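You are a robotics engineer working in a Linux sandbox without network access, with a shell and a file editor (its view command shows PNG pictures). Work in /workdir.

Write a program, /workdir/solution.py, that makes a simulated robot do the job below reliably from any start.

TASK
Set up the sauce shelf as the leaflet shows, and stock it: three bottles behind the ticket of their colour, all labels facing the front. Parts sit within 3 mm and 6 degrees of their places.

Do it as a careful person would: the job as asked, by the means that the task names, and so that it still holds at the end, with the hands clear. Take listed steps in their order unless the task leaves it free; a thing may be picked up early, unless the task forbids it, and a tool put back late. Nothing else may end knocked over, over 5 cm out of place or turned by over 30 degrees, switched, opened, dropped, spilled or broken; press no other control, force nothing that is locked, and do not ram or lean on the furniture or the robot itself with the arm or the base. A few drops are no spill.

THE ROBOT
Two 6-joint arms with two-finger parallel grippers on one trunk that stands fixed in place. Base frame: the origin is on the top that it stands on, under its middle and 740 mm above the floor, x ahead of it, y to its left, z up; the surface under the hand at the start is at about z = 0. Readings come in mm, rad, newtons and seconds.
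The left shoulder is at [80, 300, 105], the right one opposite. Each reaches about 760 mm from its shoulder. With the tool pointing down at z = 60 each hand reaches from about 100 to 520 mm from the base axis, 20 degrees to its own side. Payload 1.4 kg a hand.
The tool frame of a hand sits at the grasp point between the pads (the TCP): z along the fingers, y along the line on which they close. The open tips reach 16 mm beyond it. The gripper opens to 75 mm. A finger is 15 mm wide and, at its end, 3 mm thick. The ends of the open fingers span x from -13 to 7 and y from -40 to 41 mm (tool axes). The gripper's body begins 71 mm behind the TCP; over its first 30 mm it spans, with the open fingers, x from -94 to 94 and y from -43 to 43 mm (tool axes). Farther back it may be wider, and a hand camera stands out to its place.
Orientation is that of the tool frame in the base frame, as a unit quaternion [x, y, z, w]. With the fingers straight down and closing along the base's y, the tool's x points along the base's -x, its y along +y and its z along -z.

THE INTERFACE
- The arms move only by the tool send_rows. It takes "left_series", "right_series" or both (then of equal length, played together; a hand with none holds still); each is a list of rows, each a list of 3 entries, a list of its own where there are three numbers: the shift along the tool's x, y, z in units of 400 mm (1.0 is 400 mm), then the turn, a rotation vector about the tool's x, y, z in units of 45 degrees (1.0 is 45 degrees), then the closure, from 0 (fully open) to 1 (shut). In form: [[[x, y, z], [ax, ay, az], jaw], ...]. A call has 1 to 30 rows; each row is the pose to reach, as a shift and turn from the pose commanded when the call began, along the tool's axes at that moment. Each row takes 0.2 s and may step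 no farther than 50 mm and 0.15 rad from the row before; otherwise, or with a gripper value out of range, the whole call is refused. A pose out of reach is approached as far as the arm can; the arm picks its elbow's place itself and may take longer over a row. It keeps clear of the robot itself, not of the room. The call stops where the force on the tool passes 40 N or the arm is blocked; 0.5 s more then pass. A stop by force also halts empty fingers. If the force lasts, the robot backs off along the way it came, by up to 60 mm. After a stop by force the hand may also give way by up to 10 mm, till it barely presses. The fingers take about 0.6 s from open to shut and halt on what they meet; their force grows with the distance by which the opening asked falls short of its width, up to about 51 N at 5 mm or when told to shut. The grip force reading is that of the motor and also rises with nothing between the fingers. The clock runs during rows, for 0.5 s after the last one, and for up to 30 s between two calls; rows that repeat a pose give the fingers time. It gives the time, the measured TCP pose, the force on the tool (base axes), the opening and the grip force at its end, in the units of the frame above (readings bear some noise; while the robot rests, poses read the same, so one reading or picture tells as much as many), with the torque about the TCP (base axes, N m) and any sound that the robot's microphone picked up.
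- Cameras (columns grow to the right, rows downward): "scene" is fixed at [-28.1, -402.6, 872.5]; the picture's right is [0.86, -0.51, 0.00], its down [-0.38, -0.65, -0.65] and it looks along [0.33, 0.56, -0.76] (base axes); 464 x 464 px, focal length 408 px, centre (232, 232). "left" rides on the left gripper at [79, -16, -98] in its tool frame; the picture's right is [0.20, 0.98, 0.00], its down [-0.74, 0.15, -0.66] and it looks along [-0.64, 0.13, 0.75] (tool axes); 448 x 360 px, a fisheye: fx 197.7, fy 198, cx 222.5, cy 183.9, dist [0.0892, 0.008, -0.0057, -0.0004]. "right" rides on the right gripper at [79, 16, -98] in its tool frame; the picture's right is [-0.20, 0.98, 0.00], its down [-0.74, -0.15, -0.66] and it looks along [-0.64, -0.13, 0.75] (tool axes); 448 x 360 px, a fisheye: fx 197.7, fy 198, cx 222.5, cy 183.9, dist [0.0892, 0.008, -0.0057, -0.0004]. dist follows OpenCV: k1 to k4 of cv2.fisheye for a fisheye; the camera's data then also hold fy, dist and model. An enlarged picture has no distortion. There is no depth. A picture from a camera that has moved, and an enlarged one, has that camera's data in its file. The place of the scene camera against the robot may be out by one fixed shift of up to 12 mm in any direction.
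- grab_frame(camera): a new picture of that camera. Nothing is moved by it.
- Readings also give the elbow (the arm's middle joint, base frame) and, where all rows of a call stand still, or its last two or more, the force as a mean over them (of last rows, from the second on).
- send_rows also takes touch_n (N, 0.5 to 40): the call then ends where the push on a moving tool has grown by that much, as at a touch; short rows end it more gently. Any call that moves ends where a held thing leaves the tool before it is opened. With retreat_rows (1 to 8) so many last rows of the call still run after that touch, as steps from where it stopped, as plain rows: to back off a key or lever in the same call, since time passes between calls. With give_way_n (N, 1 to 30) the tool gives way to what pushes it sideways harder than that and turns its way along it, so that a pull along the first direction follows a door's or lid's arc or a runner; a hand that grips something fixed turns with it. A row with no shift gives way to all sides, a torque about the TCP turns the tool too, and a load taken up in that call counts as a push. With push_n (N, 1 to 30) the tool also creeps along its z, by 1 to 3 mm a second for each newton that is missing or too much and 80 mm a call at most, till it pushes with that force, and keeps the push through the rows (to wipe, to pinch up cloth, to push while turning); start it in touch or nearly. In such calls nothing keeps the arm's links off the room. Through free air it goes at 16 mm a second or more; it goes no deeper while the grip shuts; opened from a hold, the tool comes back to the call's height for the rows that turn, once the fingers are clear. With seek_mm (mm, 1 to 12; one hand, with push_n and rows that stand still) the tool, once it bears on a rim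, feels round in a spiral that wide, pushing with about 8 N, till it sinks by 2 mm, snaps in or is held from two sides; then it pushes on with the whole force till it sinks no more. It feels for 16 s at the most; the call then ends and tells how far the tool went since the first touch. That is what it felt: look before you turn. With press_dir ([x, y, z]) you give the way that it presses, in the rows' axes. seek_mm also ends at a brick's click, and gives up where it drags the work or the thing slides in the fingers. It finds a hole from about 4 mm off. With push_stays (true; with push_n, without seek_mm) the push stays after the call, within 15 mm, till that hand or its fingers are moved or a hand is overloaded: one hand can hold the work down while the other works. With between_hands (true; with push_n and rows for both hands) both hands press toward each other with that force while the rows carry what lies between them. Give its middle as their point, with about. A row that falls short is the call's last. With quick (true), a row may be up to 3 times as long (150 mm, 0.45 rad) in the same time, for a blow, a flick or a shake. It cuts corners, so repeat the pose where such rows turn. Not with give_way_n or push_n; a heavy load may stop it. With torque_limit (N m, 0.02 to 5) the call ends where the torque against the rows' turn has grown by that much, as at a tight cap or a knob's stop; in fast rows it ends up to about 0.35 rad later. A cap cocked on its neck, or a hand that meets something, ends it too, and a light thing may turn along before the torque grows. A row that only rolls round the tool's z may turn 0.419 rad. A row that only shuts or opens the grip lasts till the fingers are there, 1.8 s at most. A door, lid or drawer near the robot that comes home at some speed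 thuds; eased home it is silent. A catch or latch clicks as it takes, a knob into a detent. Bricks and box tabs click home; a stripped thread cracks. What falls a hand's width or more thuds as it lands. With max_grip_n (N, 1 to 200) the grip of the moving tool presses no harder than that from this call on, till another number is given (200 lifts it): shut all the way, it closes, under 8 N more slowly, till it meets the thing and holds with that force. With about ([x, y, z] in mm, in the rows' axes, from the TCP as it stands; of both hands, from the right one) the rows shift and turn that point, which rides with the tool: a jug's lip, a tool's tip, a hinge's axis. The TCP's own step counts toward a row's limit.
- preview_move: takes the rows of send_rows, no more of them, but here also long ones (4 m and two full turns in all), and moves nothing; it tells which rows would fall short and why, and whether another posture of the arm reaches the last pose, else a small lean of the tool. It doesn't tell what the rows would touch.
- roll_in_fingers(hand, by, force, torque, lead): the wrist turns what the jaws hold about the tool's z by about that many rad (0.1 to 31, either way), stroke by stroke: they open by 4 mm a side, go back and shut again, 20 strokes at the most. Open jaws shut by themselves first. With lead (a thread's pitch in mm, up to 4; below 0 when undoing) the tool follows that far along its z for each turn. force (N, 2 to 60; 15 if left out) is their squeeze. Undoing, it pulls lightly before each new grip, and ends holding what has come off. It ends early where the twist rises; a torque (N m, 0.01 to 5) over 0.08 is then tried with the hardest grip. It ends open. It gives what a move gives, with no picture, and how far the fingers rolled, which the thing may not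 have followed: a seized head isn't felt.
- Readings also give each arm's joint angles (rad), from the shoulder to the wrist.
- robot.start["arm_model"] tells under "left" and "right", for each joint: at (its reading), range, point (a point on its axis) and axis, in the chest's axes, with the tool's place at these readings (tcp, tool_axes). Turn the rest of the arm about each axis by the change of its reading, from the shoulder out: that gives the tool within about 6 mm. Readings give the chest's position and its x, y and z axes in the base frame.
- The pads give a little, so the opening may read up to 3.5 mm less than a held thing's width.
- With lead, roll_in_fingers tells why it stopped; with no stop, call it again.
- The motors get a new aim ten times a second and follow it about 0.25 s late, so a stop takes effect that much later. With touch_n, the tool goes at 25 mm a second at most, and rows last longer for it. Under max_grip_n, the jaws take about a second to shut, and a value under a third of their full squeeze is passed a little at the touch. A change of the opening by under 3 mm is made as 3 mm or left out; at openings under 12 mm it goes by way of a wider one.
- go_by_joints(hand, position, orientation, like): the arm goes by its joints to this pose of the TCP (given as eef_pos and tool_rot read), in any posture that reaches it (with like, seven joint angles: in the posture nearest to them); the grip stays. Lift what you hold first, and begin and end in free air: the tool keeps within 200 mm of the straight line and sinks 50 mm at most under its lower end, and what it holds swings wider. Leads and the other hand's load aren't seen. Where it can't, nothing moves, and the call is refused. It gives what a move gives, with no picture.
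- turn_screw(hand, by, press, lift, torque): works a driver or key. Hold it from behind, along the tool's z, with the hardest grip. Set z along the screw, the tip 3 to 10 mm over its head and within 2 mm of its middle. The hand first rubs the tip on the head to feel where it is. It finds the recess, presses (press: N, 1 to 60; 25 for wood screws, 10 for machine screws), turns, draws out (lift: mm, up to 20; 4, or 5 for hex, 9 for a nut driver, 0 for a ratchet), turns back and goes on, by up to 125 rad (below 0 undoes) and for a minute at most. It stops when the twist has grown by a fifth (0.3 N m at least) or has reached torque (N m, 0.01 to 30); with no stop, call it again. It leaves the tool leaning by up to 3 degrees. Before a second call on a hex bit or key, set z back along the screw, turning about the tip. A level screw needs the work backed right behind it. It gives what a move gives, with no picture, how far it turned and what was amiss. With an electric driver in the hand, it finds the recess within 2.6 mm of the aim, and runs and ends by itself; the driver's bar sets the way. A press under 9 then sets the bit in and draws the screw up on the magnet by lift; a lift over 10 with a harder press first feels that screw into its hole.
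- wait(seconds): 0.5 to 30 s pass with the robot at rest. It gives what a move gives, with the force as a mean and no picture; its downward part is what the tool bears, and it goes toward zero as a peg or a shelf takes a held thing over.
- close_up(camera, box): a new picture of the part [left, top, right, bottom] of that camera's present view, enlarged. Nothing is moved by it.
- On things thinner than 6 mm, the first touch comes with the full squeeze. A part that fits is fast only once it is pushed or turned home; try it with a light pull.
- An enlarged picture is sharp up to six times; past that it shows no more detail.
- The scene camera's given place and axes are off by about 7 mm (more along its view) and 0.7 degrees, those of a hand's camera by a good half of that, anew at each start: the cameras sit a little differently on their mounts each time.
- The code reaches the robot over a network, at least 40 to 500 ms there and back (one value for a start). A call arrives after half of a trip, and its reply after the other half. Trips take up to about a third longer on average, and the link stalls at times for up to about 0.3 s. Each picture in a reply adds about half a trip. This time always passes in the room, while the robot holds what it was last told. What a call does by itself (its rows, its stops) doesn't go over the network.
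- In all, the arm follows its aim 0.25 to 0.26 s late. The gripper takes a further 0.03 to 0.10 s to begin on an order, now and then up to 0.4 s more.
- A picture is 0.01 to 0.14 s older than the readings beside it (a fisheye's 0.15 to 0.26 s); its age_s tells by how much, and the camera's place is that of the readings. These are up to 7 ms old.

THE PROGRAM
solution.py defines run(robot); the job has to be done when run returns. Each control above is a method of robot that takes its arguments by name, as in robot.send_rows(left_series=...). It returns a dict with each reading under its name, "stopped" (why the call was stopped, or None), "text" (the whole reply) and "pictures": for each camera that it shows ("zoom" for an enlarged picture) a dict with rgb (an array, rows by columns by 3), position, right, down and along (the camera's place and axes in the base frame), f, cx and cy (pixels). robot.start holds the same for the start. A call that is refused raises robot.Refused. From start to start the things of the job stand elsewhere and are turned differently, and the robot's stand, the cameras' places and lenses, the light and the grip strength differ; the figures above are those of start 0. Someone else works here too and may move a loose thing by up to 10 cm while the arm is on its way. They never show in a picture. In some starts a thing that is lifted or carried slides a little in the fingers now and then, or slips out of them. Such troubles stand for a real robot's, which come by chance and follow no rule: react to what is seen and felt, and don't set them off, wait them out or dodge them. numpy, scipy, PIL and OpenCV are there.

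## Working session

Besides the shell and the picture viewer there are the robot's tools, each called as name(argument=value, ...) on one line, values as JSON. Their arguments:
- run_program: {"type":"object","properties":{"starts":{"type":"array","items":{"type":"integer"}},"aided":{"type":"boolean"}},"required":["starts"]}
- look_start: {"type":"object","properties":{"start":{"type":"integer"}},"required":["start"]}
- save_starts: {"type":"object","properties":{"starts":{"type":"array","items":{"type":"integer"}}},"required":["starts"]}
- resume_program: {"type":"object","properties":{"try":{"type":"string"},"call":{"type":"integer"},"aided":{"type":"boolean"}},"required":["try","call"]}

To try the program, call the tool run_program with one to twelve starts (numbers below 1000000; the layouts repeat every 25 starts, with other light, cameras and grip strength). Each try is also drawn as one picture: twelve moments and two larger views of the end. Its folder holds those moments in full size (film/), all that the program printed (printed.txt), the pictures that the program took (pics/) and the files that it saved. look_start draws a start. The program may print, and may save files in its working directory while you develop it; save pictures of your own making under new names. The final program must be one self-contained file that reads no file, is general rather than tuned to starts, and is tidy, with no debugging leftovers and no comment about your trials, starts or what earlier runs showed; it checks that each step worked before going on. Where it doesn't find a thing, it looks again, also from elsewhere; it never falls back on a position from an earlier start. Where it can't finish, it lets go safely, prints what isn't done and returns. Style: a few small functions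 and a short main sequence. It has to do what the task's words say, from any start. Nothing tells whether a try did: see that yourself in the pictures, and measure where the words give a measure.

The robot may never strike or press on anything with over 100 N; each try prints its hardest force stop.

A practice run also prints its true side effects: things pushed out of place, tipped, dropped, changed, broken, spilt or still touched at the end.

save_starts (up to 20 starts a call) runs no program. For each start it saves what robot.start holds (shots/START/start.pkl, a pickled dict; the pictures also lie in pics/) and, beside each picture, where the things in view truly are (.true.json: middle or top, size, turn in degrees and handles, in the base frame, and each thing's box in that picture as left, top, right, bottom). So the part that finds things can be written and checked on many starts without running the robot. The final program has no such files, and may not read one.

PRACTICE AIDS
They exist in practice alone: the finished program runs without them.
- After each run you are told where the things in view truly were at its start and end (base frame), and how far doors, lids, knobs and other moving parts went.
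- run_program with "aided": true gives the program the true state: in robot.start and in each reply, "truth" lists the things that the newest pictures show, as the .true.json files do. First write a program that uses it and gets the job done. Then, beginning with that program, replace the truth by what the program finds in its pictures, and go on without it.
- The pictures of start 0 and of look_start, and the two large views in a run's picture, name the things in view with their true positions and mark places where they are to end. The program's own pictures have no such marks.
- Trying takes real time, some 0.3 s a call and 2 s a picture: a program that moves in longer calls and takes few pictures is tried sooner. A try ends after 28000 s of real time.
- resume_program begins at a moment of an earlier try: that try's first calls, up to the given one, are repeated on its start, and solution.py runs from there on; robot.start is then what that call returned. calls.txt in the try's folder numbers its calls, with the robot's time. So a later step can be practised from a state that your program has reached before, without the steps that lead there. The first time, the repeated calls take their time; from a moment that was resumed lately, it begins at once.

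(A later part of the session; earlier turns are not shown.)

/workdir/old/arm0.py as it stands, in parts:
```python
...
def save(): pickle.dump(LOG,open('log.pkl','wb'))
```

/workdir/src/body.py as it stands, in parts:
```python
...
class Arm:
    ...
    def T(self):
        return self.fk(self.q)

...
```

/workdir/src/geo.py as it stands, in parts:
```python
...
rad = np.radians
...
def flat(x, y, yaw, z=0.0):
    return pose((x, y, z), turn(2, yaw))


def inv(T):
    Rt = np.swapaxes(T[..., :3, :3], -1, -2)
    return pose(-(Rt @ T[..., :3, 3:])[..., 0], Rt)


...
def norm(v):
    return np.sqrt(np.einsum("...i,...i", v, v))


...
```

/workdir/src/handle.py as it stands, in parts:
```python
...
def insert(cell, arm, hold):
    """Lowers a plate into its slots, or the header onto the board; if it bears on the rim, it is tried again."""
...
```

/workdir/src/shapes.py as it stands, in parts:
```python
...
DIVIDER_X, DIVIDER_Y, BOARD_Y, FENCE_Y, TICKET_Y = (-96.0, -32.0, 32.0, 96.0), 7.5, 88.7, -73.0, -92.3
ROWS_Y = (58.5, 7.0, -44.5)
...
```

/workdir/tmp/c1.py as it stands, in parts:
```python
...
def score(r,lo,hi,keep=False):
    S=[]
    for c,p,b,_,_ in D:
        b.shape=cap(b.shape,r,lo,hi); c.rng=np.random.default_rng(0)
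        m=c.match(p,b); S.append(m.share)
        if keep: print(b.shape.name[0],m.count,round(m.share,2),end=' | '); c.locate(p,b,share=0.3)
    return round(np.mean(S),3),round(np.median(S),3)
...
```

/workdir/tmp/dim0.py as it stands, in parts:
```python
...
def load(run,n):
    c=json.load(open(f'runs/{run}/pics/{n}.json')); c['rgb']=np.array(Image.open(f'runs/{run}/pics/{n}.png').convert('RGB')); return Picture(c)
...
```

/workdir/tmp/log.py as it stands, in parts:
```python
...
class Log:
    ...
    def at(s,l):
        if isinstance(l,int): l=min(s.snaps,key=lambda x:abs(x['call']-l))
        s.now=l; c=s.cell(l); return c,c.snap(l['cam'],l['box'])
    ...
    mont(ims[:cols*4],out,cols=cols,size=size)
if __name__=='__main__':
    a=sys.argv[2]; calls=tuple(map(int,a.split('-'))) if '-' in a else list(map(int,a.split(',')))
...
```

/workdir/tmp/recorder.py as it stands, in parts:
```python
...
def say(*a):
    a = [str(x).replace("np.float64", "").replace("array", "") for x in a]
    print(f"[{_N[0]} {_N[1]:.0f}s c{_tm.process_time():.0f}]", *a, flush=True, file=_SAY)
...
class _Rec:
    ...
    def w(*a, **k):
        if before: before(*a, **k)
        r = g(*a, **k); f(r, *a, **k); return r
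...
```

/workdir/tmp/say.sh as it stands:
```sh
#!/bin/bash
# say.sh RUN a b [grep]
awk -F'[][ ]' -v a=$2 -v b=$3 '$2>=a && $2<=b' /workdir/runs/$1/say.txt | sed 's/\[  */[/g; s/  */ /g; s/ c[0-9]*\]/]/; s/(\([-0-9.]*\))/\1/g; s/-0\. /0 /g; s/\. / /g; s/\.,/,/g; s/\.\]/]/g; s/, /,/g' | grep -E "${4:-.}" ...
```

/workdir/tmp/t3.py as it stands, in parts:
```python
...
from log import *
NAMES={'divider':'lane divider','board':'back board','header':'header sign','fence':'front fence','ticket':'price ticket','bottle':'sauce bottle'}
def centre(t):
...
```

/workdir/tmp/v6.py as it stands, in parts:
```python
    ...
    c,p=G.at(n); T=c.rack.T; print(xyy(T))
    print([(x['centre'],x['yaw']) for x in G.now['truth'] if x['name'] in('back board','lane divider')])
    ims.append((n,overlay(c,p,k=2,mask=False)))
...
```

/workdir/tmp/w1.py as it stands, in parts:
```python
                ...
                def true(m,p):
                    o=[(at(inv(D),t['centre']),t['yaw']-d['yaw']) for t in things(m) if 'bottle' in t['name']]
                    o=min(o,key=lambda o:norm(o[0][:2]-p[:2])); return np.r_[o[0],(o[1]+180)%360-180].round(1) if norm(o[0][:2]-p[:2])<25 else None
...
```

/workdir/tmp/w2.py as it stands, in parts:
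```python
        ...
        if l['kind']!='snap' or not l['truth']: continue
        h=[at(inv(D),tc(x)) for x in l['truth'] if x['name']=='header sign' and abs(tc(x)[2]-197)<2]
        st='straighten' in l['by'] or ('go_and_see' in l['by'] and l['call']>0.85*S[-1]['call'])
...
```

View /workdir/tmp/a.png

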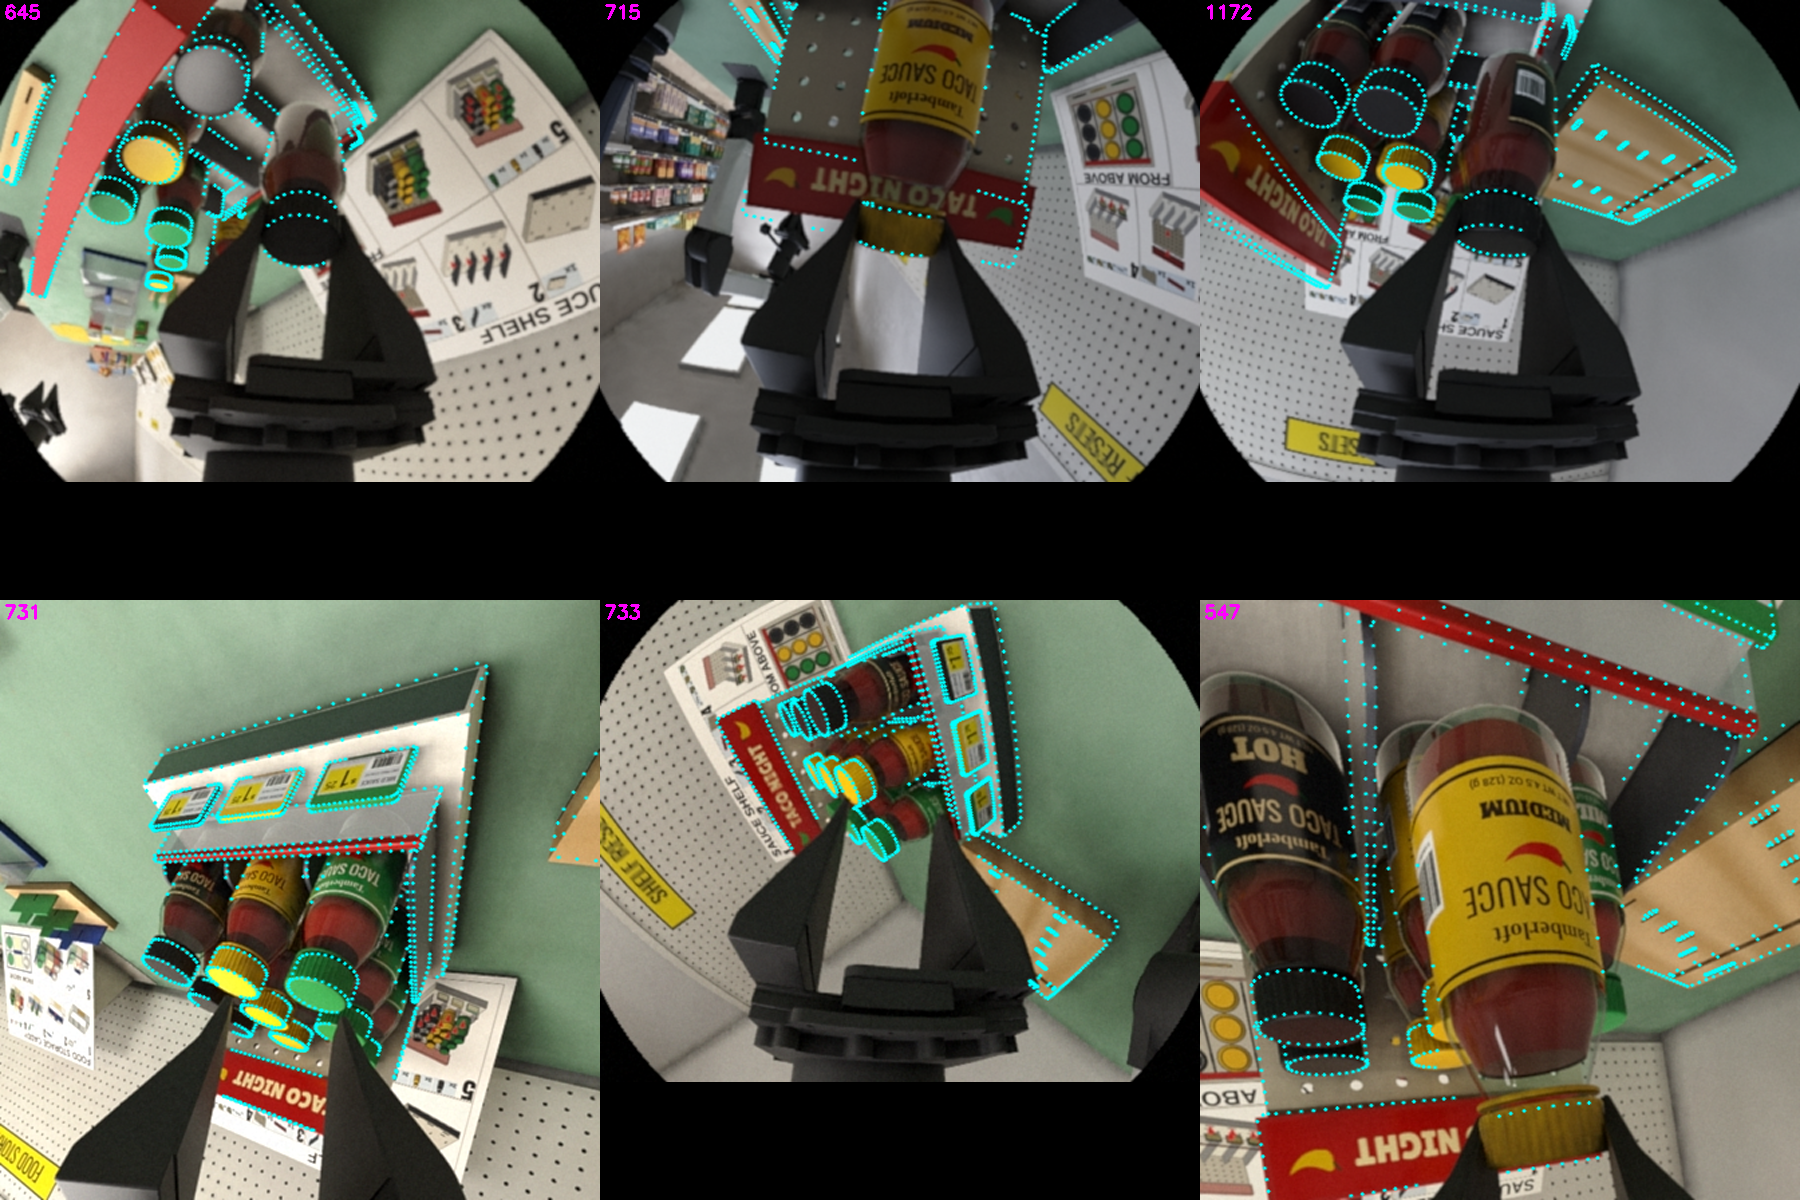

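```bash
cd /workdir; cat > tmp/score.py <<'E'
"""true final offsets: score.py RUNGLOB..."""
import sys; sys.path.insert(0,'/workdir/tmp')
from log import *
def final(G):
    last=[l for l in G.snaps if l['truth']]
    end=last[-1]['call']; T=list(last[-1]['truth'])
    moved=max([l['call'] for l in G.L if l['kind']=='snap' and any(a['held'] is not None for a in l['state']['arms'].values())])
    for l in last[::-1]:
        if l['call']>moved+3:
            for t in l['truth']:
                if not any(u['name']==t['name'] and norm(np.subtract(u['centre'],t['centre']))<15 for u in T): T.append(t)
    return T
W={'lane divider':[(x,7.5,53,90,180) for x in DIVIDER_X],'front fence':[(0,-73,50,0,180)],'back board':[(0,88.7,99,0,180)],'header sign':[(0,88.7,197,0,360)],'price ticket':[(x,-92.3,47,0,360) for x in(-64,0,64)],
 **{n+' sauce bottle':[(x,y,95,0,360) for y in ROWS_Y] for n,x in(('mild',-64),('medium',0),('hot',64))}}
if __name__=='__main__':
  for g in sys.argv[1:]:
    for r in sorted(glob.glob('/workdir/runs/'+g)):
        G=Log(r); T=final(G); d=next(t for t in T if 'deck' in t['name']); D=inv(flat(*d['centre'][:2],rad(d['yaw']))); o=[]; n=0
        for t in T:
            if t['name'] in W:
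                p=at(D,t['centre']); w=min(W[t['name']],key=lambda w:norm(p-w[:3])); e=p-w[:3]; a=(t['yaw']-d['yaw']-w[3]+w[4]/2)%w[4]-w[4]/2; n+=1
                if norm(e)>2.5 or abs(a)>3.5: o.append(f"{t['name'].split()[0]}{w[:2]}:{e.round(1).tolist()},{a:.0f}")
        print(r.split('/')[-1],n,' '.join(o))
E
python tmp/score.py '025_*' '024_*'; for s in 106:887 111:390 111:476 119:218 105:854; do echo == $s; tmp/say.sh 025_start${s%:*} $((${s#*:}-6)) $((${s#*:}+12)) "PLAN|HELD|STOP|SOUND|SETB|locate" | cut -c1-140; done
```

```text
025_start105 16 mild(-64, 7.0):[0.8, 0.9, 0.0],-5 medium(0, 58.5):[2.9, 0.3, 0.0],1 medium(0, 7.0):[-5.5, 1.9, 0.0],1 medium(0, -44.5):[5.9, -0.5, 0.0],-2
025_start106 16 medium(0, 58.5):[0.1, -0.1, 0.0],5 medium(0, 7.0):[-3.0, 1.4, 0.0],1
025_start108 15 header(0, 88.7):[8.7, 0.2, 7.0],0 mild(-64, 58.5):[-4.1, -0.4, 0.0],0 mild(-64, -44.5):[1.3, 3.0, 0.0],1 medium(0, 7.0):[3.5, 1.7, 0.0],0 medium(0, -44.5):[-0.9, 3.7, 0.0],0
025_start110 15 mild(-64, 58.5):[-0.3, 3.5, 0.0],0 medium(0, 58.5):[0.2, 2.9, 0.0],-2 medium(0, -44.5):[1.5, 3.9, 0.0],0 medium(0, 7.0):[1.8, 3.6, 0.0],1
025_start111 15 mild(-64, -44.5):[-2.7, 2.7, 0.0],-1 mild(-64, 58.5):[2.1, 3.6, 0.0],0 mild(-64, 7.0):[-2.8, 3.2, 0.0],-1 medium(0, -44.5):[-2.7, 3.5, 0.0],1 medium(0, 7.0):[-2.8, 3.1, 0.0],-1
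025_start112 15 mild(-64, 7.0):[1.5, 2.4, 0.0],0 mild(-64, -44.5):[-2.9, 5.1, 0.0],-1 medium(0, 58.5):[3.1, 0.4, 0.0],-1 medium(0, -44.5):[-3.1, -0.4, 0.0],-1
025_start113 15 mild(-64, 7.0):[4.0, 4.5, 0.0],0 mild(-64, 58.5):[-0.1, 3.0, 0.0],-1 mild(-64, -44.5):[0.7, 3.9, 0.0],-2 medium(0, 58.5):[3.1, -0.4, 0.0],1 medium(0, 7.0):[3.1, 0.6, 0.0],1 medium(0, -44.5):[-3.9, 2.6, 0.0],0
025_start115 15 mild(-64, 7.0):[2.3, 1.2, 0.0],2 medium(0, 7.0):[-3.6, 1.2, 0.0],-1
025_start118 15 mild(-64, 7.0):[0.8, 3.7, 0.0],0 mild(-64, 58.5):[1.1, 3.4, 0.0],0 medium(0, 58.5):[1.4, 2.7, 0.0],-1 medium(0, 7.0):[5.8, 0.4, 0.0],1
025_start119 15 mild(-64, 7.0):[1.0, 3.0, 0.0],-4 mild(-64, 58.5):[-1.0, 2.5, 0.0],1 mild(-64, -44.5):[4.0, -0.5, 0.0],-1 medium(0, -44.5):[2.0, 2.5, 0.0],-1 medium(0, 7.0):[0.0, 3.0, 0.0],0
025_start120 15 mild(-64, 7.0):[2.5, 0.6, 0.0],-1
025_start123 15 header(0, 88.7):[-0.6, 45.6, -191.0],-3 mild(-64, 58.5):[0.0, 3.4, 0.0],0 mild(-64, 7.0):[0.7, 4.1, 0.0],-2 medium(0, 7.0):[2.0, 3.6, 0.0],0 medium(0, 58.5):[-0.7, 2.5, 0.0],1 medium(0, -44.5):[-0.0, 2.7, 0.0],0
024_start16 15 mild(-64, 58.5):[-0.6, 3.1, 0.0],-1 medium(0, 7.0):[3.1, 3.3, 0.0],3 medium(0, 58.5):[1.7, 2.9, 0.0],0
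024_start17 15 mild(-64, -44.5):[-1.4, 2.3, 0.0],-2 mild(-64, 7.0):[1.0, 4.2, 0.0],-2 medium(0, 58.5):[-0.8, 3.5, 0.0],-3 medium(0, 7.0):[0.0, 4.7, 0.0],-1
024_start21 15 mild(-64, -44.5):[-2.9, 1.9, 0.0],2 medium(0, 58.5):[1.9, 1.7, 0.0],0
024_start24 15 mild(-64, 7.0):[0.9, 4.0, 0.0],0 mild(-64, 58.5):[-1.3, 2.5, 0.0],1 medium(0, 58.5):[2.6, 2.8, 0.0],1 medium(0, 7.0):[2.4, 1.7, 0.0],-1
024_start3 18 mild(-64, 7.0):[1.8, 5.5, 0.0],1 mild(-64, 58.5):[0.2, 4.3, 0.0],-4 mild(-64, -44.5):[-1.9, 2.1, 0.0],-1 medium(0, 7.0):[63.2, 3.5, 0.0],-89 hot(64, -44.5):[-1.7, -1.1, 0.0],-99 hot(64, 58.5):[-180.6, 237.8, -70.0],48
024_start4 15 mild(-64, 58.5):[0.8, 3.4, 0.0],0 mild(-64, -44.5):[0.8, 2.8, 0.0],1 medium(0, 58.5):[4.7, 2.6, 0.0],-1
024_start7 15 medium(0, 58.5):[1.0, 2.5, 0.0],-1 medium(0, 7.0):[1.0, 3.0, 0.0],-2
024_start9 15 mild(-64, 7.0):[-1.6, 2.6, 0.0],2 medium(0, 7.0):[0.5, 3.0, 0.0],2 medium(0, -44.5):[1.2, 2.5, 0.0],2
== 106:887
[883 1748s] locate green bottle ok [(44,0.71),(44,0.77)] [-0.9 1 3 ] [0.6 -0.1 0.3]
[885 1752s] HELD gap 37.1 [0.6 -0.1 -0.3 0 0 -0.2]
[886 1754s] STOP stopped in row 6 (left hand): the held thing left the tool; the commanded pose is now the measured one []
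[887 1755s] SETBACK the left arm stopped short (stopped in row 6 (left hand): the held thing left the tool; the commanded pose is now the me
== 111:390
[387 756s] HELD gap 36.9 [-2.6 -0.6 -2.2 0 -0.5 -0.1]
[389 760s] STOP stopped in row 5 (right hand): the held thing left the tool; the commanded pose is now the measured one []
[390 762s] SETBACK the right arm stopped short (stopped in row 5 (right hand): the held thing left the tool; the commanded pose is now the m
== 111:476
[470 946s] locate black bottle ok [(58,0.92),(58,0.92)] [-2 1.9 -0.7] [-0.1 0.1 0.3]
[474 953s] HELD gap 37.2 [-2.3 -0.2 -1.5 0 -0.4 -0.3]
[475 955s] STOP stopped in row 6 (right hand): the held thing left the tool; the commanded pose is now the measured one []
[476 956s] SETBACK the right arm stopped short (stopped in row 6 (right hand): the held thing left the tool; the commanded pose is now the m
== 119:218
[213 378s] locate rack ok [(348,0.87),(345,0.88)] [-1.7 1 -0.2] [0.2 0.2 -0.1]
[214 378s] locate header ok [(76,0.97),(75,0.94)] [0 0.2 -0.2] [-0.1 0 0 ]
[216 383s] HELD gap 11.2 [0.7 1.1 0.3 0.1 0.3 -0.1]
[217 385s] STOP stopped in row 8 (left hand): the held thing left the tool; the commanded pose is now the measured one []
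[218 386s] SETBACK the left arm stopped short (stopped in row 8 (left hand): the held thing left the tool; the commanded pose is now the mea
[224 397s] locate rack ok [(394,0.83),(394,0.84)] [-1.8 2 0.1] [0.1 0.2 0.4]
[225 397s] locate header ok [(80,0.32),(80,0.87)] [0.3 0.6 -0.7] [-2.6 -4.8 0.6]
[226 403s] PLAN header [('l',0.68,([0,0,49]),30,12,([0,77])),('l',0.95,([0,0,49]),30,12,([0,0])),('r',0.64,([61,0,49]),80,12,([0,0])),('r',0
[228 408s] locate rack ok [(370,0.78),(371,0.78)] [-0.2 -0.1 -0.7] [0.1 0.1 -0.2]
[229 408s] locate header ok [(83,0.66),(79,0.93)] [1 0.3 9.6] [3.6 -0.7 -0.2]
== 105:854
[851 1719s] HELD gap 37.0 [4 -0.3 -0.2 0.1 0.5 0 ]
[853 1723s] STOP stopped in row 8 (right hand): the held thing left the tool; the commanded pose is now the measured one []
[854 1724s] SETBACK the right arm stopped short (stopped in row 8 (right hand): the held thing left the tool; the commanded pose is now the 
```

View /workdir/runs/025_start123/film.png

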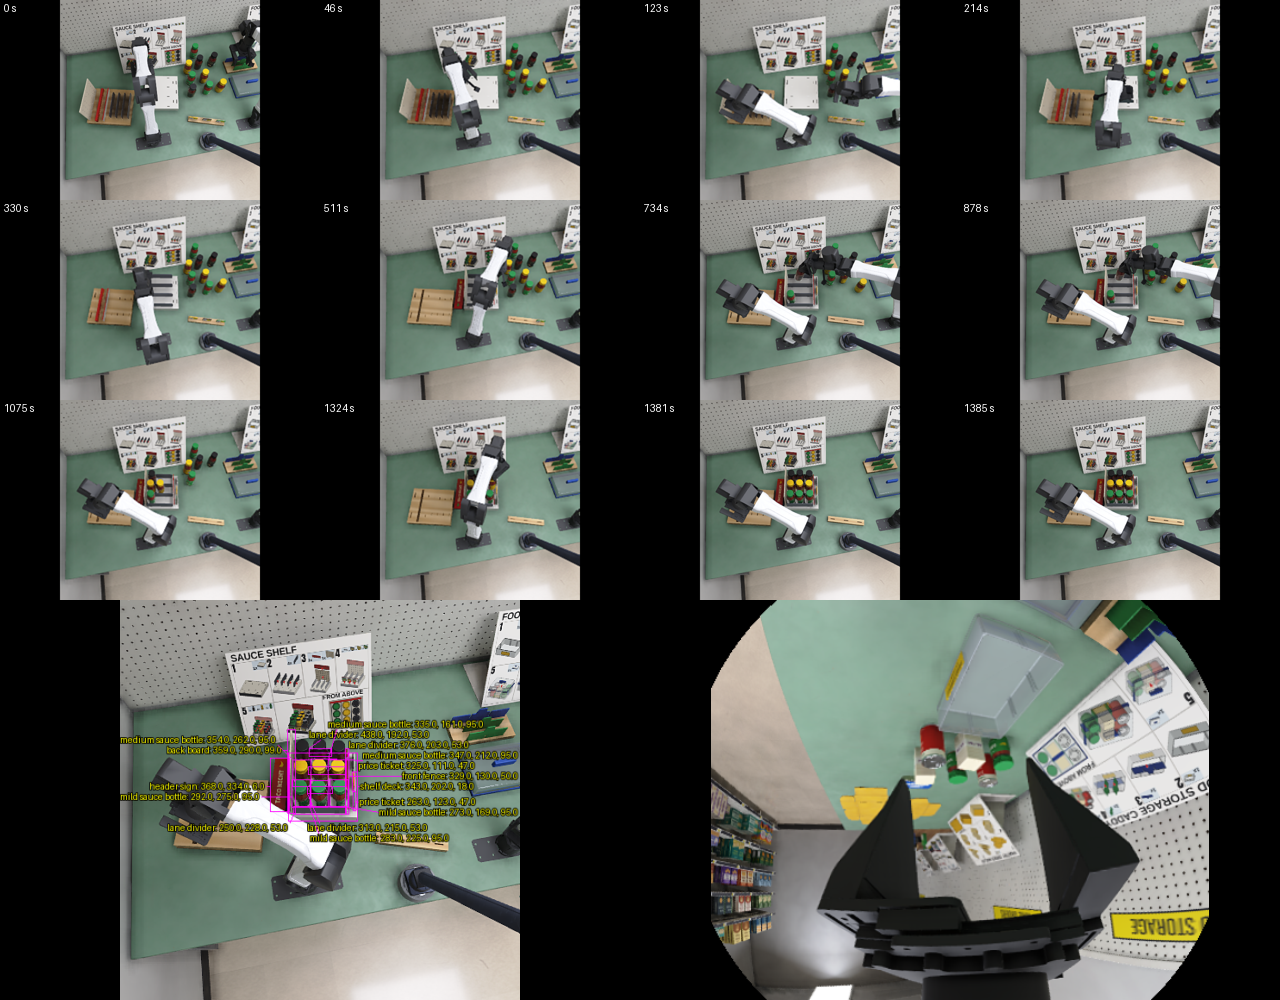

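```bash
cd /workdir; python - <<'E'
import json
print(json.dumps(json.load(open('shots/0/pics/000_scene.true.json')))[:1800])
E
```

```text
{"time_s": 0.0, "things": [{"name": "shelf deck", "centre": [288.0, 204.0, 18.0], "size": [220.0, 205.0, 36.0], "yaw": -94.0, "tilt": 0, "foot_top_z": [0.0, 36.0], "box": [168, 203, 273, 294]}, {"name": "lane divider", "centre": [387.0, 381.0, 48.0], "size": [152.0, 3.0, 58.0], "yaw": 7.0, "tilt": 0, "foot_top_z": [19.0, 77.0], "box": [197, 171, 238, 201]}, {"name": "lane divider", "centre": [382.0, 414.0, 48.0], "size": [152.0, 3.0, 58.0], "yaw": 7.0, "tilt": 0, "foot_top_z": [19.0, 77.0], "box": [190, 165, 226, 195]}, {"name": "lane divider", "centre": [378.0, 448.0, 48.0], "size": [152.0, 3.0, 58.0], "yaw": 7.0, "tilt": 0, "foot_top_z": [19.0, 77.0], "box": [184, 158, 224, 188]}, {"name": "lane divider", "centre": [373.0, 482.0, 48.0], "size": [152.0, 3.0, 58.0], "yaw": 7.0, "tilt": 0, "foot_top_z": [19.0, 77.0], "box": [177, 152, 218, 182]}, {"name": "front fence", "centre": [369.0, 516.0, 45.0], "size": [200.0, 4.0, 52.0], "yaw": 7.0, "tilt": 0, "foot_top_z": [19.0, 71.0], "box": [164, 144, 218, 179]}, {"name": "back board", "centre": [358.0, 601.0, 94.0], "size": [194.0, 5.0, 174.0], "yaw": 7.0, "tilt": 0, "foot_top_z": [7.0, 181.0], "box": [171, 124, 202, 156]}, {"name": "header sign", "centre": [364.0, 557.0, 30.0], "size": [204.0, 12.0, 50.0], "yaw": 7.0, "tilt": 0, "foot_top_z": [5.0, 55.0], "box": [159, 141, 212, 174]}, {"name": "price ticket", "centre": [186.0, -116.0, 30.0], "size": [48.0, 3.0, 46.0], "yaw": -60.0, "tilt": 0, "foot_top_z": [7.0, 53.0], "box": [241, 350, 261, 367]}, {"name": "mild sauce bottle", "centre": [305.0, -75.0, 59.0], "size": [50.0, 50.0, 118.0], "yaw": -55.0, "tilt": 0, "foot_top_z": [0.0, 118.0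], "box": [273, 293, 298, 335]}, {"name": "mild sauce bottle", "centre": [452.0, 94.0, 59.0], "size": [50.0, 50.0, 118.0], "yaw": -144.0, "
```

```bash
cd /workdir; ls runs/025_start110 runs/025_start110/film pics | head -50; python - <<'E'
from PIL import Image
a=Image.open('start0/pics/000_scene.png').convert('RGB'); print(a.size)
b=Image.open('runs/025_start110/film.png').convert('RGB')
A=a.crop((140,130,320,310)).resize((900,900),Image.LANCZOS); B=b.crop((250,690,420,860)).resize((900,900),Image.LANCZOS)
o=Image.new('RGB',(1800,900)); o.paste(A,(0,0)); o.paste(B,(900,0)); o.save('tmp/a.png')
E
```

```text
pics:

runs/025_start110:
calls.txt
film
film.png
log.pkl
pics
printed.txt
say.txt
solution.py

runs/025_start110/film:
00_0s.png
01_44s.png
02_82s.png
03_140s.png
04_229s.png
05_357s.png
06_494s.png
07_682s.png
08_844s.png
09_1048s.png
10_1229s.png
11_1407s.png
(464, 464)
```

View /workdir/tmp/a.png

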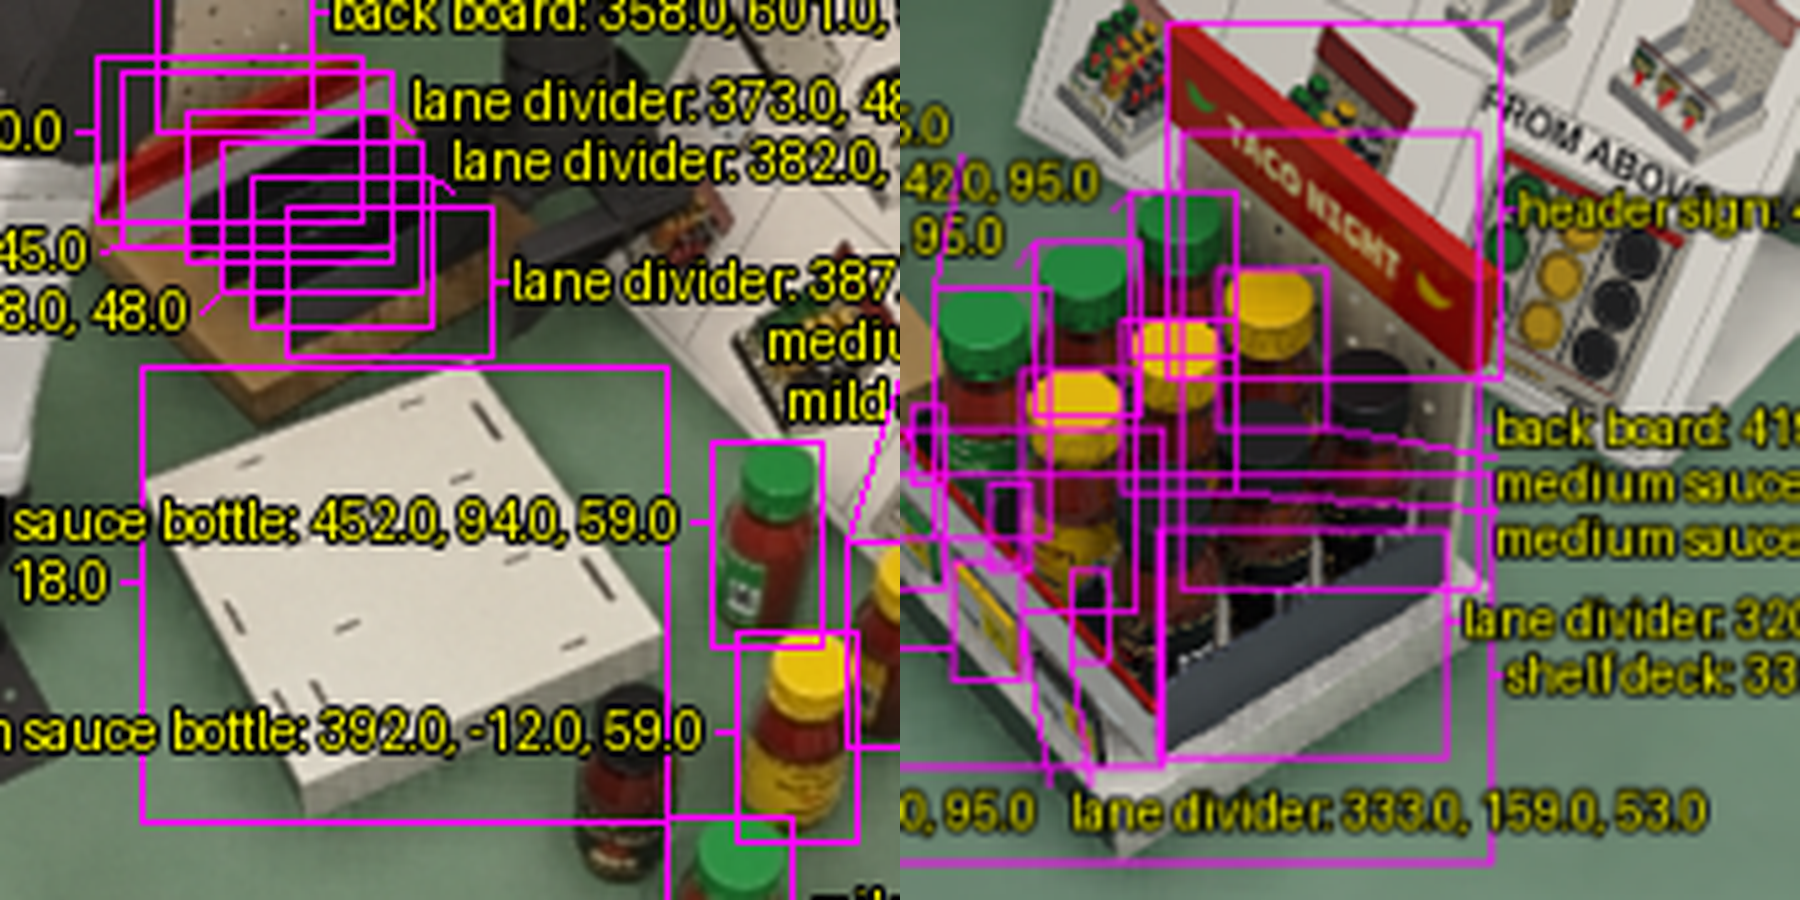

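```bash
cd /workdir; cat tmp/v4.py; cat > tmp/ins.py <<'E'
"""attempts per insertion: ins.py RUNGLOB"""
import sys,glob,re
for g in sys.argv[1:]:
  for r in sorted(glob.glob('/workdir/runs/'+g)):
    o=[]
    for l in open(r+'/say.txt'):
        if ' PLAN ' in l: n=l.split('PLAN ')[1].split(' [')[0].split()[-1]; o.append([n[:2] if n!='bottle' else 'b',0,l[1:].split()[0]])
        if ' lower ' in l and o and ' lower -' not in l: o[-1][1]+=1
    print(r.split('/')[-1],' '.join(f"{a}{b}"+(f"@{c}" if b>5 else '') for a,b,c in o if a!='b' and b))
E
python tmp/ins.py '025_*'; tmp/say.sh 025_start106 188 206 | cut -c1-150
```

```text
"""per insertion: bend, lean, view of feet, swoops"""
import sys,re; sys.path.insert(0,'/workdir/tmp')
from log import *
rows=[]
for run in sys.argv[1:]:
    G=Log(run); L=open(G.run+'/say.txt').read().split('\n'); n=0; first=None; low=0
    for l in L:
        if not l.startswith('['): continue
        call=int(l[1:].split()[0])
        if 'swoop' in l: n+=1; first=first or call
        if '] lower' in l and '-2.0' not in l.split('[[')[0]: low+=1
        if first and ('SITS' in l or 'SETBACK' in l):
            s=next(s for s in G.snaps if s['call']>first); c=G.cell(s); arm=c.arms[s['cam']]; t=arm.held
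            if t is not None:
                P=carry(inv(arm.camera.T)@t.T,feet_of(t)); uv=c.lenses[arm.side].project(P); ang=np.degrees(np.arccos(P[:,2]/norm(P))); g=inv(t.on_parent)
                rows.append((kind(t),n,f"{run[4:]:8s}{kind(t):8s}{arm.side[0]} bend {arm.q[2]-0.24:.2f} at {g[[0,2],3].round().astype(int)} lean {np.degrees(np.arccos(-g[2,2])):.0f} seen {int(c.lenses[arm.side].shows(uv).sum())}/{len(uv)} swoops {n} lowers {low} {'FAIL' if 'SETB' in l else ''} {l.split('[')[-1][:-1].split()[3] if 'SITS' in l else ''}"))
            n=0; first=None; low=0
for k in ('divider','fence','ticket'):
    print(k,sorted(r[1] for r in rows if r[0]==k))
for r in sorted(rows):
    if r[0] in('board','header') or r[1]>6: print(r[2])
025_start105 di2 di1 di1 di1 bo3 he3 fe1 ti1 ti3 ti1 ti1
025_start106 di1 di1 di1 di1 bo8@206 he14@294 fe29@358 fe5 ti1 ti1 ti1 ti1 ti1 ti2
025_start108 di1 di1 di2 di1 bo1 he29@234 he1 fe1 ti1 ti2 ti1
025_start110 di1 di1 di1 di1 bo1 he2 fe1 ti1 ti1 ti1
025_start111 di1 di1 di1 di1 bo3 he2 fe1 ti1 ti1 ti1 ti1
025_start112 di1 di2 di1 di1 bo7@191 he3 fe1 ti1 ti1 ti1 ti1
025_start113 di1 di1 di2 di1 bo2 he2 fe1 ti1 ti1 ti4
025_start115 di1 di2 di1 di1 bo1 he1 fe3 ti1 ti1 ti2 ti1
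025_start118 di1 di1 di1 di1 bo1 he1 fe1 ti1 ti2 ti1
025_start119 di1 di1 di1 di1 bo1 he3 he2 fe1 ti1 ti2 ti3
025_start120 di1 di1 di1 di1 bo1 he4 fe1 ti1 ti1 ti3
025_start123 di1 di2 di1 di1 bo1 he1 he1 fe1 ti1 ti2 ti1
[188 320s] locate rack ok [(372,0.8),(372,0.8)] [0.8 1.7 -0.9] [0.1 0 -0.3]
[189 320s] locate board ok [(136,0.87),(137,0.88)] [-1.1 0.4 -0.1] [0.6 -0.1 -0.1]
[191 325s] HELD gap 4.7 [-0.9 0.2 0.1 0 -0.1 0 ]
[195 334s] locate deck ok [(89,0.91),(104,0.9)] [1 1.3 -1 ] [-0.7 -0.1 -0.1]
[196 334s] locate board ok [(73,0.65),(73,0.69)] [-2.5 -0.7 -3.2] [-0.2 0.8 0 ]
[198 339s] swoop [[1.7,1.3,35.8],[1.6,-0.0,38.3]] [0 17 20 -16 -3 11]
[199 339s] locate deck ok [(27,1.0)] [-1.2 -0.8 0.4] [-0.1 0.1 0 ]
[199 339s] locate board ok [(35,0.69),(35,0.79)] [-5.2 0.4 -0.2] [0.2 2.3 0.1]
[199 339s] feet 1 [[-5.6,1.0,38.6],[-5.7,-0.1,34.4]]
[200 342s] swoop [[2.1,-0.1,33.7],[2.1,-0.1,36.1]] [-1 20 20 -20 -6 13]
[201 344s] swoop [[2.9,-0.6,32.9],[2.9,0.8,35.8]] [1 20 20 -20 -18 6]
[203 347s] SETBACK the left arm stopped short (held back)
[206 351s] MARK
[206 351s] PLAN board [('l',1.0,([0,0,124]),33,5,([0,0])),('l',0.96,([0,0,124]),33,5,([-14,74]))]
```

```bash
cd /workdir; cat tmp/w3.py; tmp/say.sh 025_start106 280 500 "PLAN|HELD|feet|lower" | head -44 | cut -c1-150
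```

```text
"""per insertion: attempts and believed-minus-true error at looks"""
import sys; sys.path.insert(0,'/workdir/tmp')
from t3 import *
import re
name=sys.argv[1]
for run in sys.argv[2:]:
    G=Log(run); D=true_deck(G); S=[l for l in G.L if 'state' in l]; out=[]
    for l,n in zip(S,S[1:]):
        if l['kind']=='snap' and 'look_at_feet' in l['by'] and l['truth']:
            c=G.cell(n if n['kind']=='snap' and False else n); c0=G.cell(l)
            for s,a in c0.arms.items():
                if a.held and name in a.held.shape.name:
                    G.now=l; c,p=G.at(l); t=c.arms[s].held
                    par=c.named('board')[0] if name=='header' else c.deck
                    ok=c.locate(p,par,whole=True,slack=UNSEATED if par.parent else None); glance(c,c.arms[s],t,p)
                    e=error(c,t,l['truth'],D); eb=error(c,par,l['truth'],D) if name=='header' else None
                    if e: out.append(f"{l['call']}{s[0]}{'' if ok else '!'}{e[0].round(1)}"+(f"b{eb[1][1]-BOARD_Y:.1f}/{eb[0][1]:.1f}" if eb else ''))
    print(run,len(out),re.sub(r'\s+',' ',' '.join(out[:5]+out[5:][-3:])).replace('[ ','[').replace(' ]',']'))
[289 498s] HELD gap 11.3 [-2.9 -0.6 -1.7 0.2 -0.2 -0.8]
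[294 508s] PLAN header [('r',1.0,([0,-0,33]),60,12,([0,0])),('r',0.87,([0,-0,33]),60,12,([16,64]))]
[302 524s] feet 1 [[-1.0,-2.2,17.1],[-1.0,-3.8,13.8]]
[305 531s] lower 5.0 [[0.4,-0.1,11.0],[0.4,-0.2,9.7]]
[307 533s] feet 1 [[-0.3,0.8,19.6],[-0.3,0.5,16.7]]
[309 538s] lower 5.0 [[-3.7,-0.6,18.5],[-3.8,-1.8,12.2]]
[311 540s] feet 1 [[-1.5,-0.6,14.2],[-1.5,-0.7,15.2]]
[314 548s] lower 5.0 [[-1.3,-2.7,12.3],[-1.3,-3.3,10.2]]
[316 550s] feet 1 [[1.4,-0.6,12.8],[1.4,0.5,11.6]]
[319 558s] lower 5.0 [[-2.9,-0.9,17.6],[-3.0,-2.6,11.8]]
[321 560s] feet 1 [[-1.2,0.5,19.3],[-1.2,0.4,19.0]]
[324 567s] lower 5.0 [[-1.6,-1.7,12.4],[-1.6,-2.6,10.1]]
[328 577s] lower 5.0 [[1.3,-1.6,10.9],[1.3,-2.1,9.7]]
[331 584s] lower 5.0 [[-2.4,-0.3,11.6],[-2.4,-0.8,10.1]]
[333 588s] lower 5.0 [[-3.0,0.1,18.5],[-3.1,-1.4,12.3]]
[335 591s] feet 1 [[0.8,-0.4,16.0],[0.8,-0.4,15.5]]
[336 592s] lower 5.0 [[-0.4,-0.2,11.6],[-0.4,-0.9,8.9]]
[338 597s] lower 5.0 [[1.8,1.4,10.2],[1.8,0.5,9.2]]
[341 603s] lower 5.0 [[1.8,-1.4,10.0],[1.8,-1.9,8.5]]
[344 610s] lower 5.0 [[-4.1,1.1,9.8],[-4.1,0.2,8.6]]
[346 613s] feet 1 [[0.1,0.6,19.1],[0.1,1.8,16.9]]
[348 617s] lower 5.0 [[-3.7,-2.1,11.0],[-3.8,-3.0,8.3]]
[350 622s] lower 5.0 [[4.1,-1.1,7.8],[4.1,-1.6,7.3]]
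[351 623s] lower -2.0 [[5.0,0.5,6.5],[5.0,-0.3,5.1]]
[352 623s] feet 1 [[2.7,-1.1,4.6],[2.7,-2.2,6.0]]
[358 633s] PLAN fence [('l',0.99,([0,0,33]),20,3,([0,62])),('l',0.99,([0,0,33]),20,3,([10,62]))]
[365 646s] HELD gap 3.1 [-1.1 0 0.3 0.1 -0.2 0.1]
[373 658s] feet 1 [[-3.9,0.7,14.1],[-3.9,0.7,12.3]]
[376 666s] lower 3.0 [[-1.0,-0.2,9.8],[-1.0,-0.4,9.6]]
[378 668s] feet 1 [[-0.8,0.3,14.7],[-0.8,0.4,13.5]]
[379 670s] lower 3.0 [[-0.6,0.3,9.5],[-0.6,-0.2,9.4]]
[384 680s] feet 2 [[-0.6,0.3,10.5],[-0.6,-0.1,10.1]]
[387 683s] feet 2 [[-0.7,0.4,15.7],[-0.7,0.7,14.8]]
[389 688s] lower 3.0 [[1.5,0.2,8.5],[1.5,-0.5,11.4]]
[392 690s] feet 2 [[-2.2,-0.3,17.7],[-2.2,-0.7,13.3]]
[395 697s] lower 3.0 [[1.3,0.1,9.9],[1.3,-0.3,11.2]]
[398 700s] feet 2 [[-3.0,-0.4,16.1],[-3.0,0.6,12.2]]
[400 705s] lower 3.0 [[1.8,0.0,8.2],[1.8,-0.8,10.9]]
[402 709s] lower 3.0 [[7.7,-0.8,7.7],[7.7,-1.1,10.1]]
[404 713s] lower 3.0 [[0.2,-0.4,8.4],[0.2,-1.0,11.4]]
[407 720s] lower 3.0 [[4.5,-0.5,8.2],[4.5,-0.5,11.2]]
[410 723s] feet 2 [[-3.8,-1.4,17.7],[-3.8,-2.1,13.1]]
[413 730s] lower 3.0 [[1.5,-2.1,9.6],[1.5,-2.8,11.1]]
[417 740s] lower 3.0 [[4.3,-0.2,9.3],[4.3,-0.5,11.0]]
```

```bash
cd /workdir; cat tmp/t3.py | head -30; python tmp/w3.py fence 025_start106; python tmp/log.py 025_start106 370,373,383,384,386,387,391,392 4 448
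```

```text
"""believed-vs-true error of held things in the deck frame, as recorded: python tmp/t3.py RUN [name]"""
import sys; sys.path.insert(0,'/workdir/tmp')
from log import *
NAMES={'divider':'lane divider','board':'back board','header':'header sign','fence':'front fence','ticket':'price ticket','bottle':'sauce bottle'}
def centre(t):
    B=t.shape.boxes; lo,hi=(B[:,:3]-B[:,3:6]).min(0),(B[:,:3]+B[:,3:6]).max(0); return (lo+hi)/2
def tc(x): return np.array(x.get('centre',x.get('middle')),float)
def true_deck(G):
    l=[l for l in G.snaps if l['truth']]; last={}
    d=next(x for s in l for x in s['truth'] if x['name']=='shelf deck'); T=flat(*tc(d)[:2],rad(d['yaw']))
    P,Q=[tc(d)[:2]],[(0,0)]
    slots=[('lane divider',53,(x,DIVIDER_Y)) for x in DIVIDER_X]+[('back board',99,(0,BOARD_Y)),('front fence',50,(0,FENCE_Y))]+[('price ticket',47,(x,TICKET_Y)) for x in LANES.values()]
    for n,z,q in slots:
        c=[tc(x)[:2] for s in l for x in s['truth'] if x['name']==n and abs(tc(x)[2]-z)<.6 and norm(tc(x)[:2]-at(T,(*q,0))[:2])<5]
        if c: P.append(np.mean(c,0)); Q.append(q)
    P,Q=np.array(P),np.array(Q,float)
    if len(P)>2:
        a,b=P-P.mean(0),Q-Q.mean(0); yaw=np.arctan2((b[:,0]*a[:,1]-b[:,1]*a[:,0]).sum(),(a*b).sum()); T=flat(0,0,yaw); T[:2,3]=P.mean(0)-T[:2,:2]@Q.mean(0)
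    return T
def error(c,t,truth,D):
    """believed minus true centre in the thing's axes"""
    bel=inv(c.deck.T)@t.T; p=at(bel,centre(t)); cands=[at(inv(D),tc(x)) for x in truth or [] if NAMES[kind(t)] in x['name']]
    if not cands: return None
    q=min(cands,key=lambda q:norm(q-p))
    return ((p-q)@bel[:3,:3],q) if norm(p-q)<15 else None
if __name__=='__main__':
    G=Log(sys.argv[1]); D=true_deck(G); S=[l for l in G.L if 'state' in l]
    for l,n in zip(S,S[1:]):
        if l['kind']=='mark': print('--',l['call'])
        if l['kind']!='snap': continue
025_start106 35 373l[-2.6 0. -1.8] 378l[-3.8 -0.3 -1.9] 383l[-3.6 0.4 -1.7] 384l[-3.6 0.4 -1.7] 386l[-4.7 -0.1 -1.8] 532l[0.5 0. 0.4] 536l[0.4 0.5 -0.] 537l[0. 0.3 -1.3]
```

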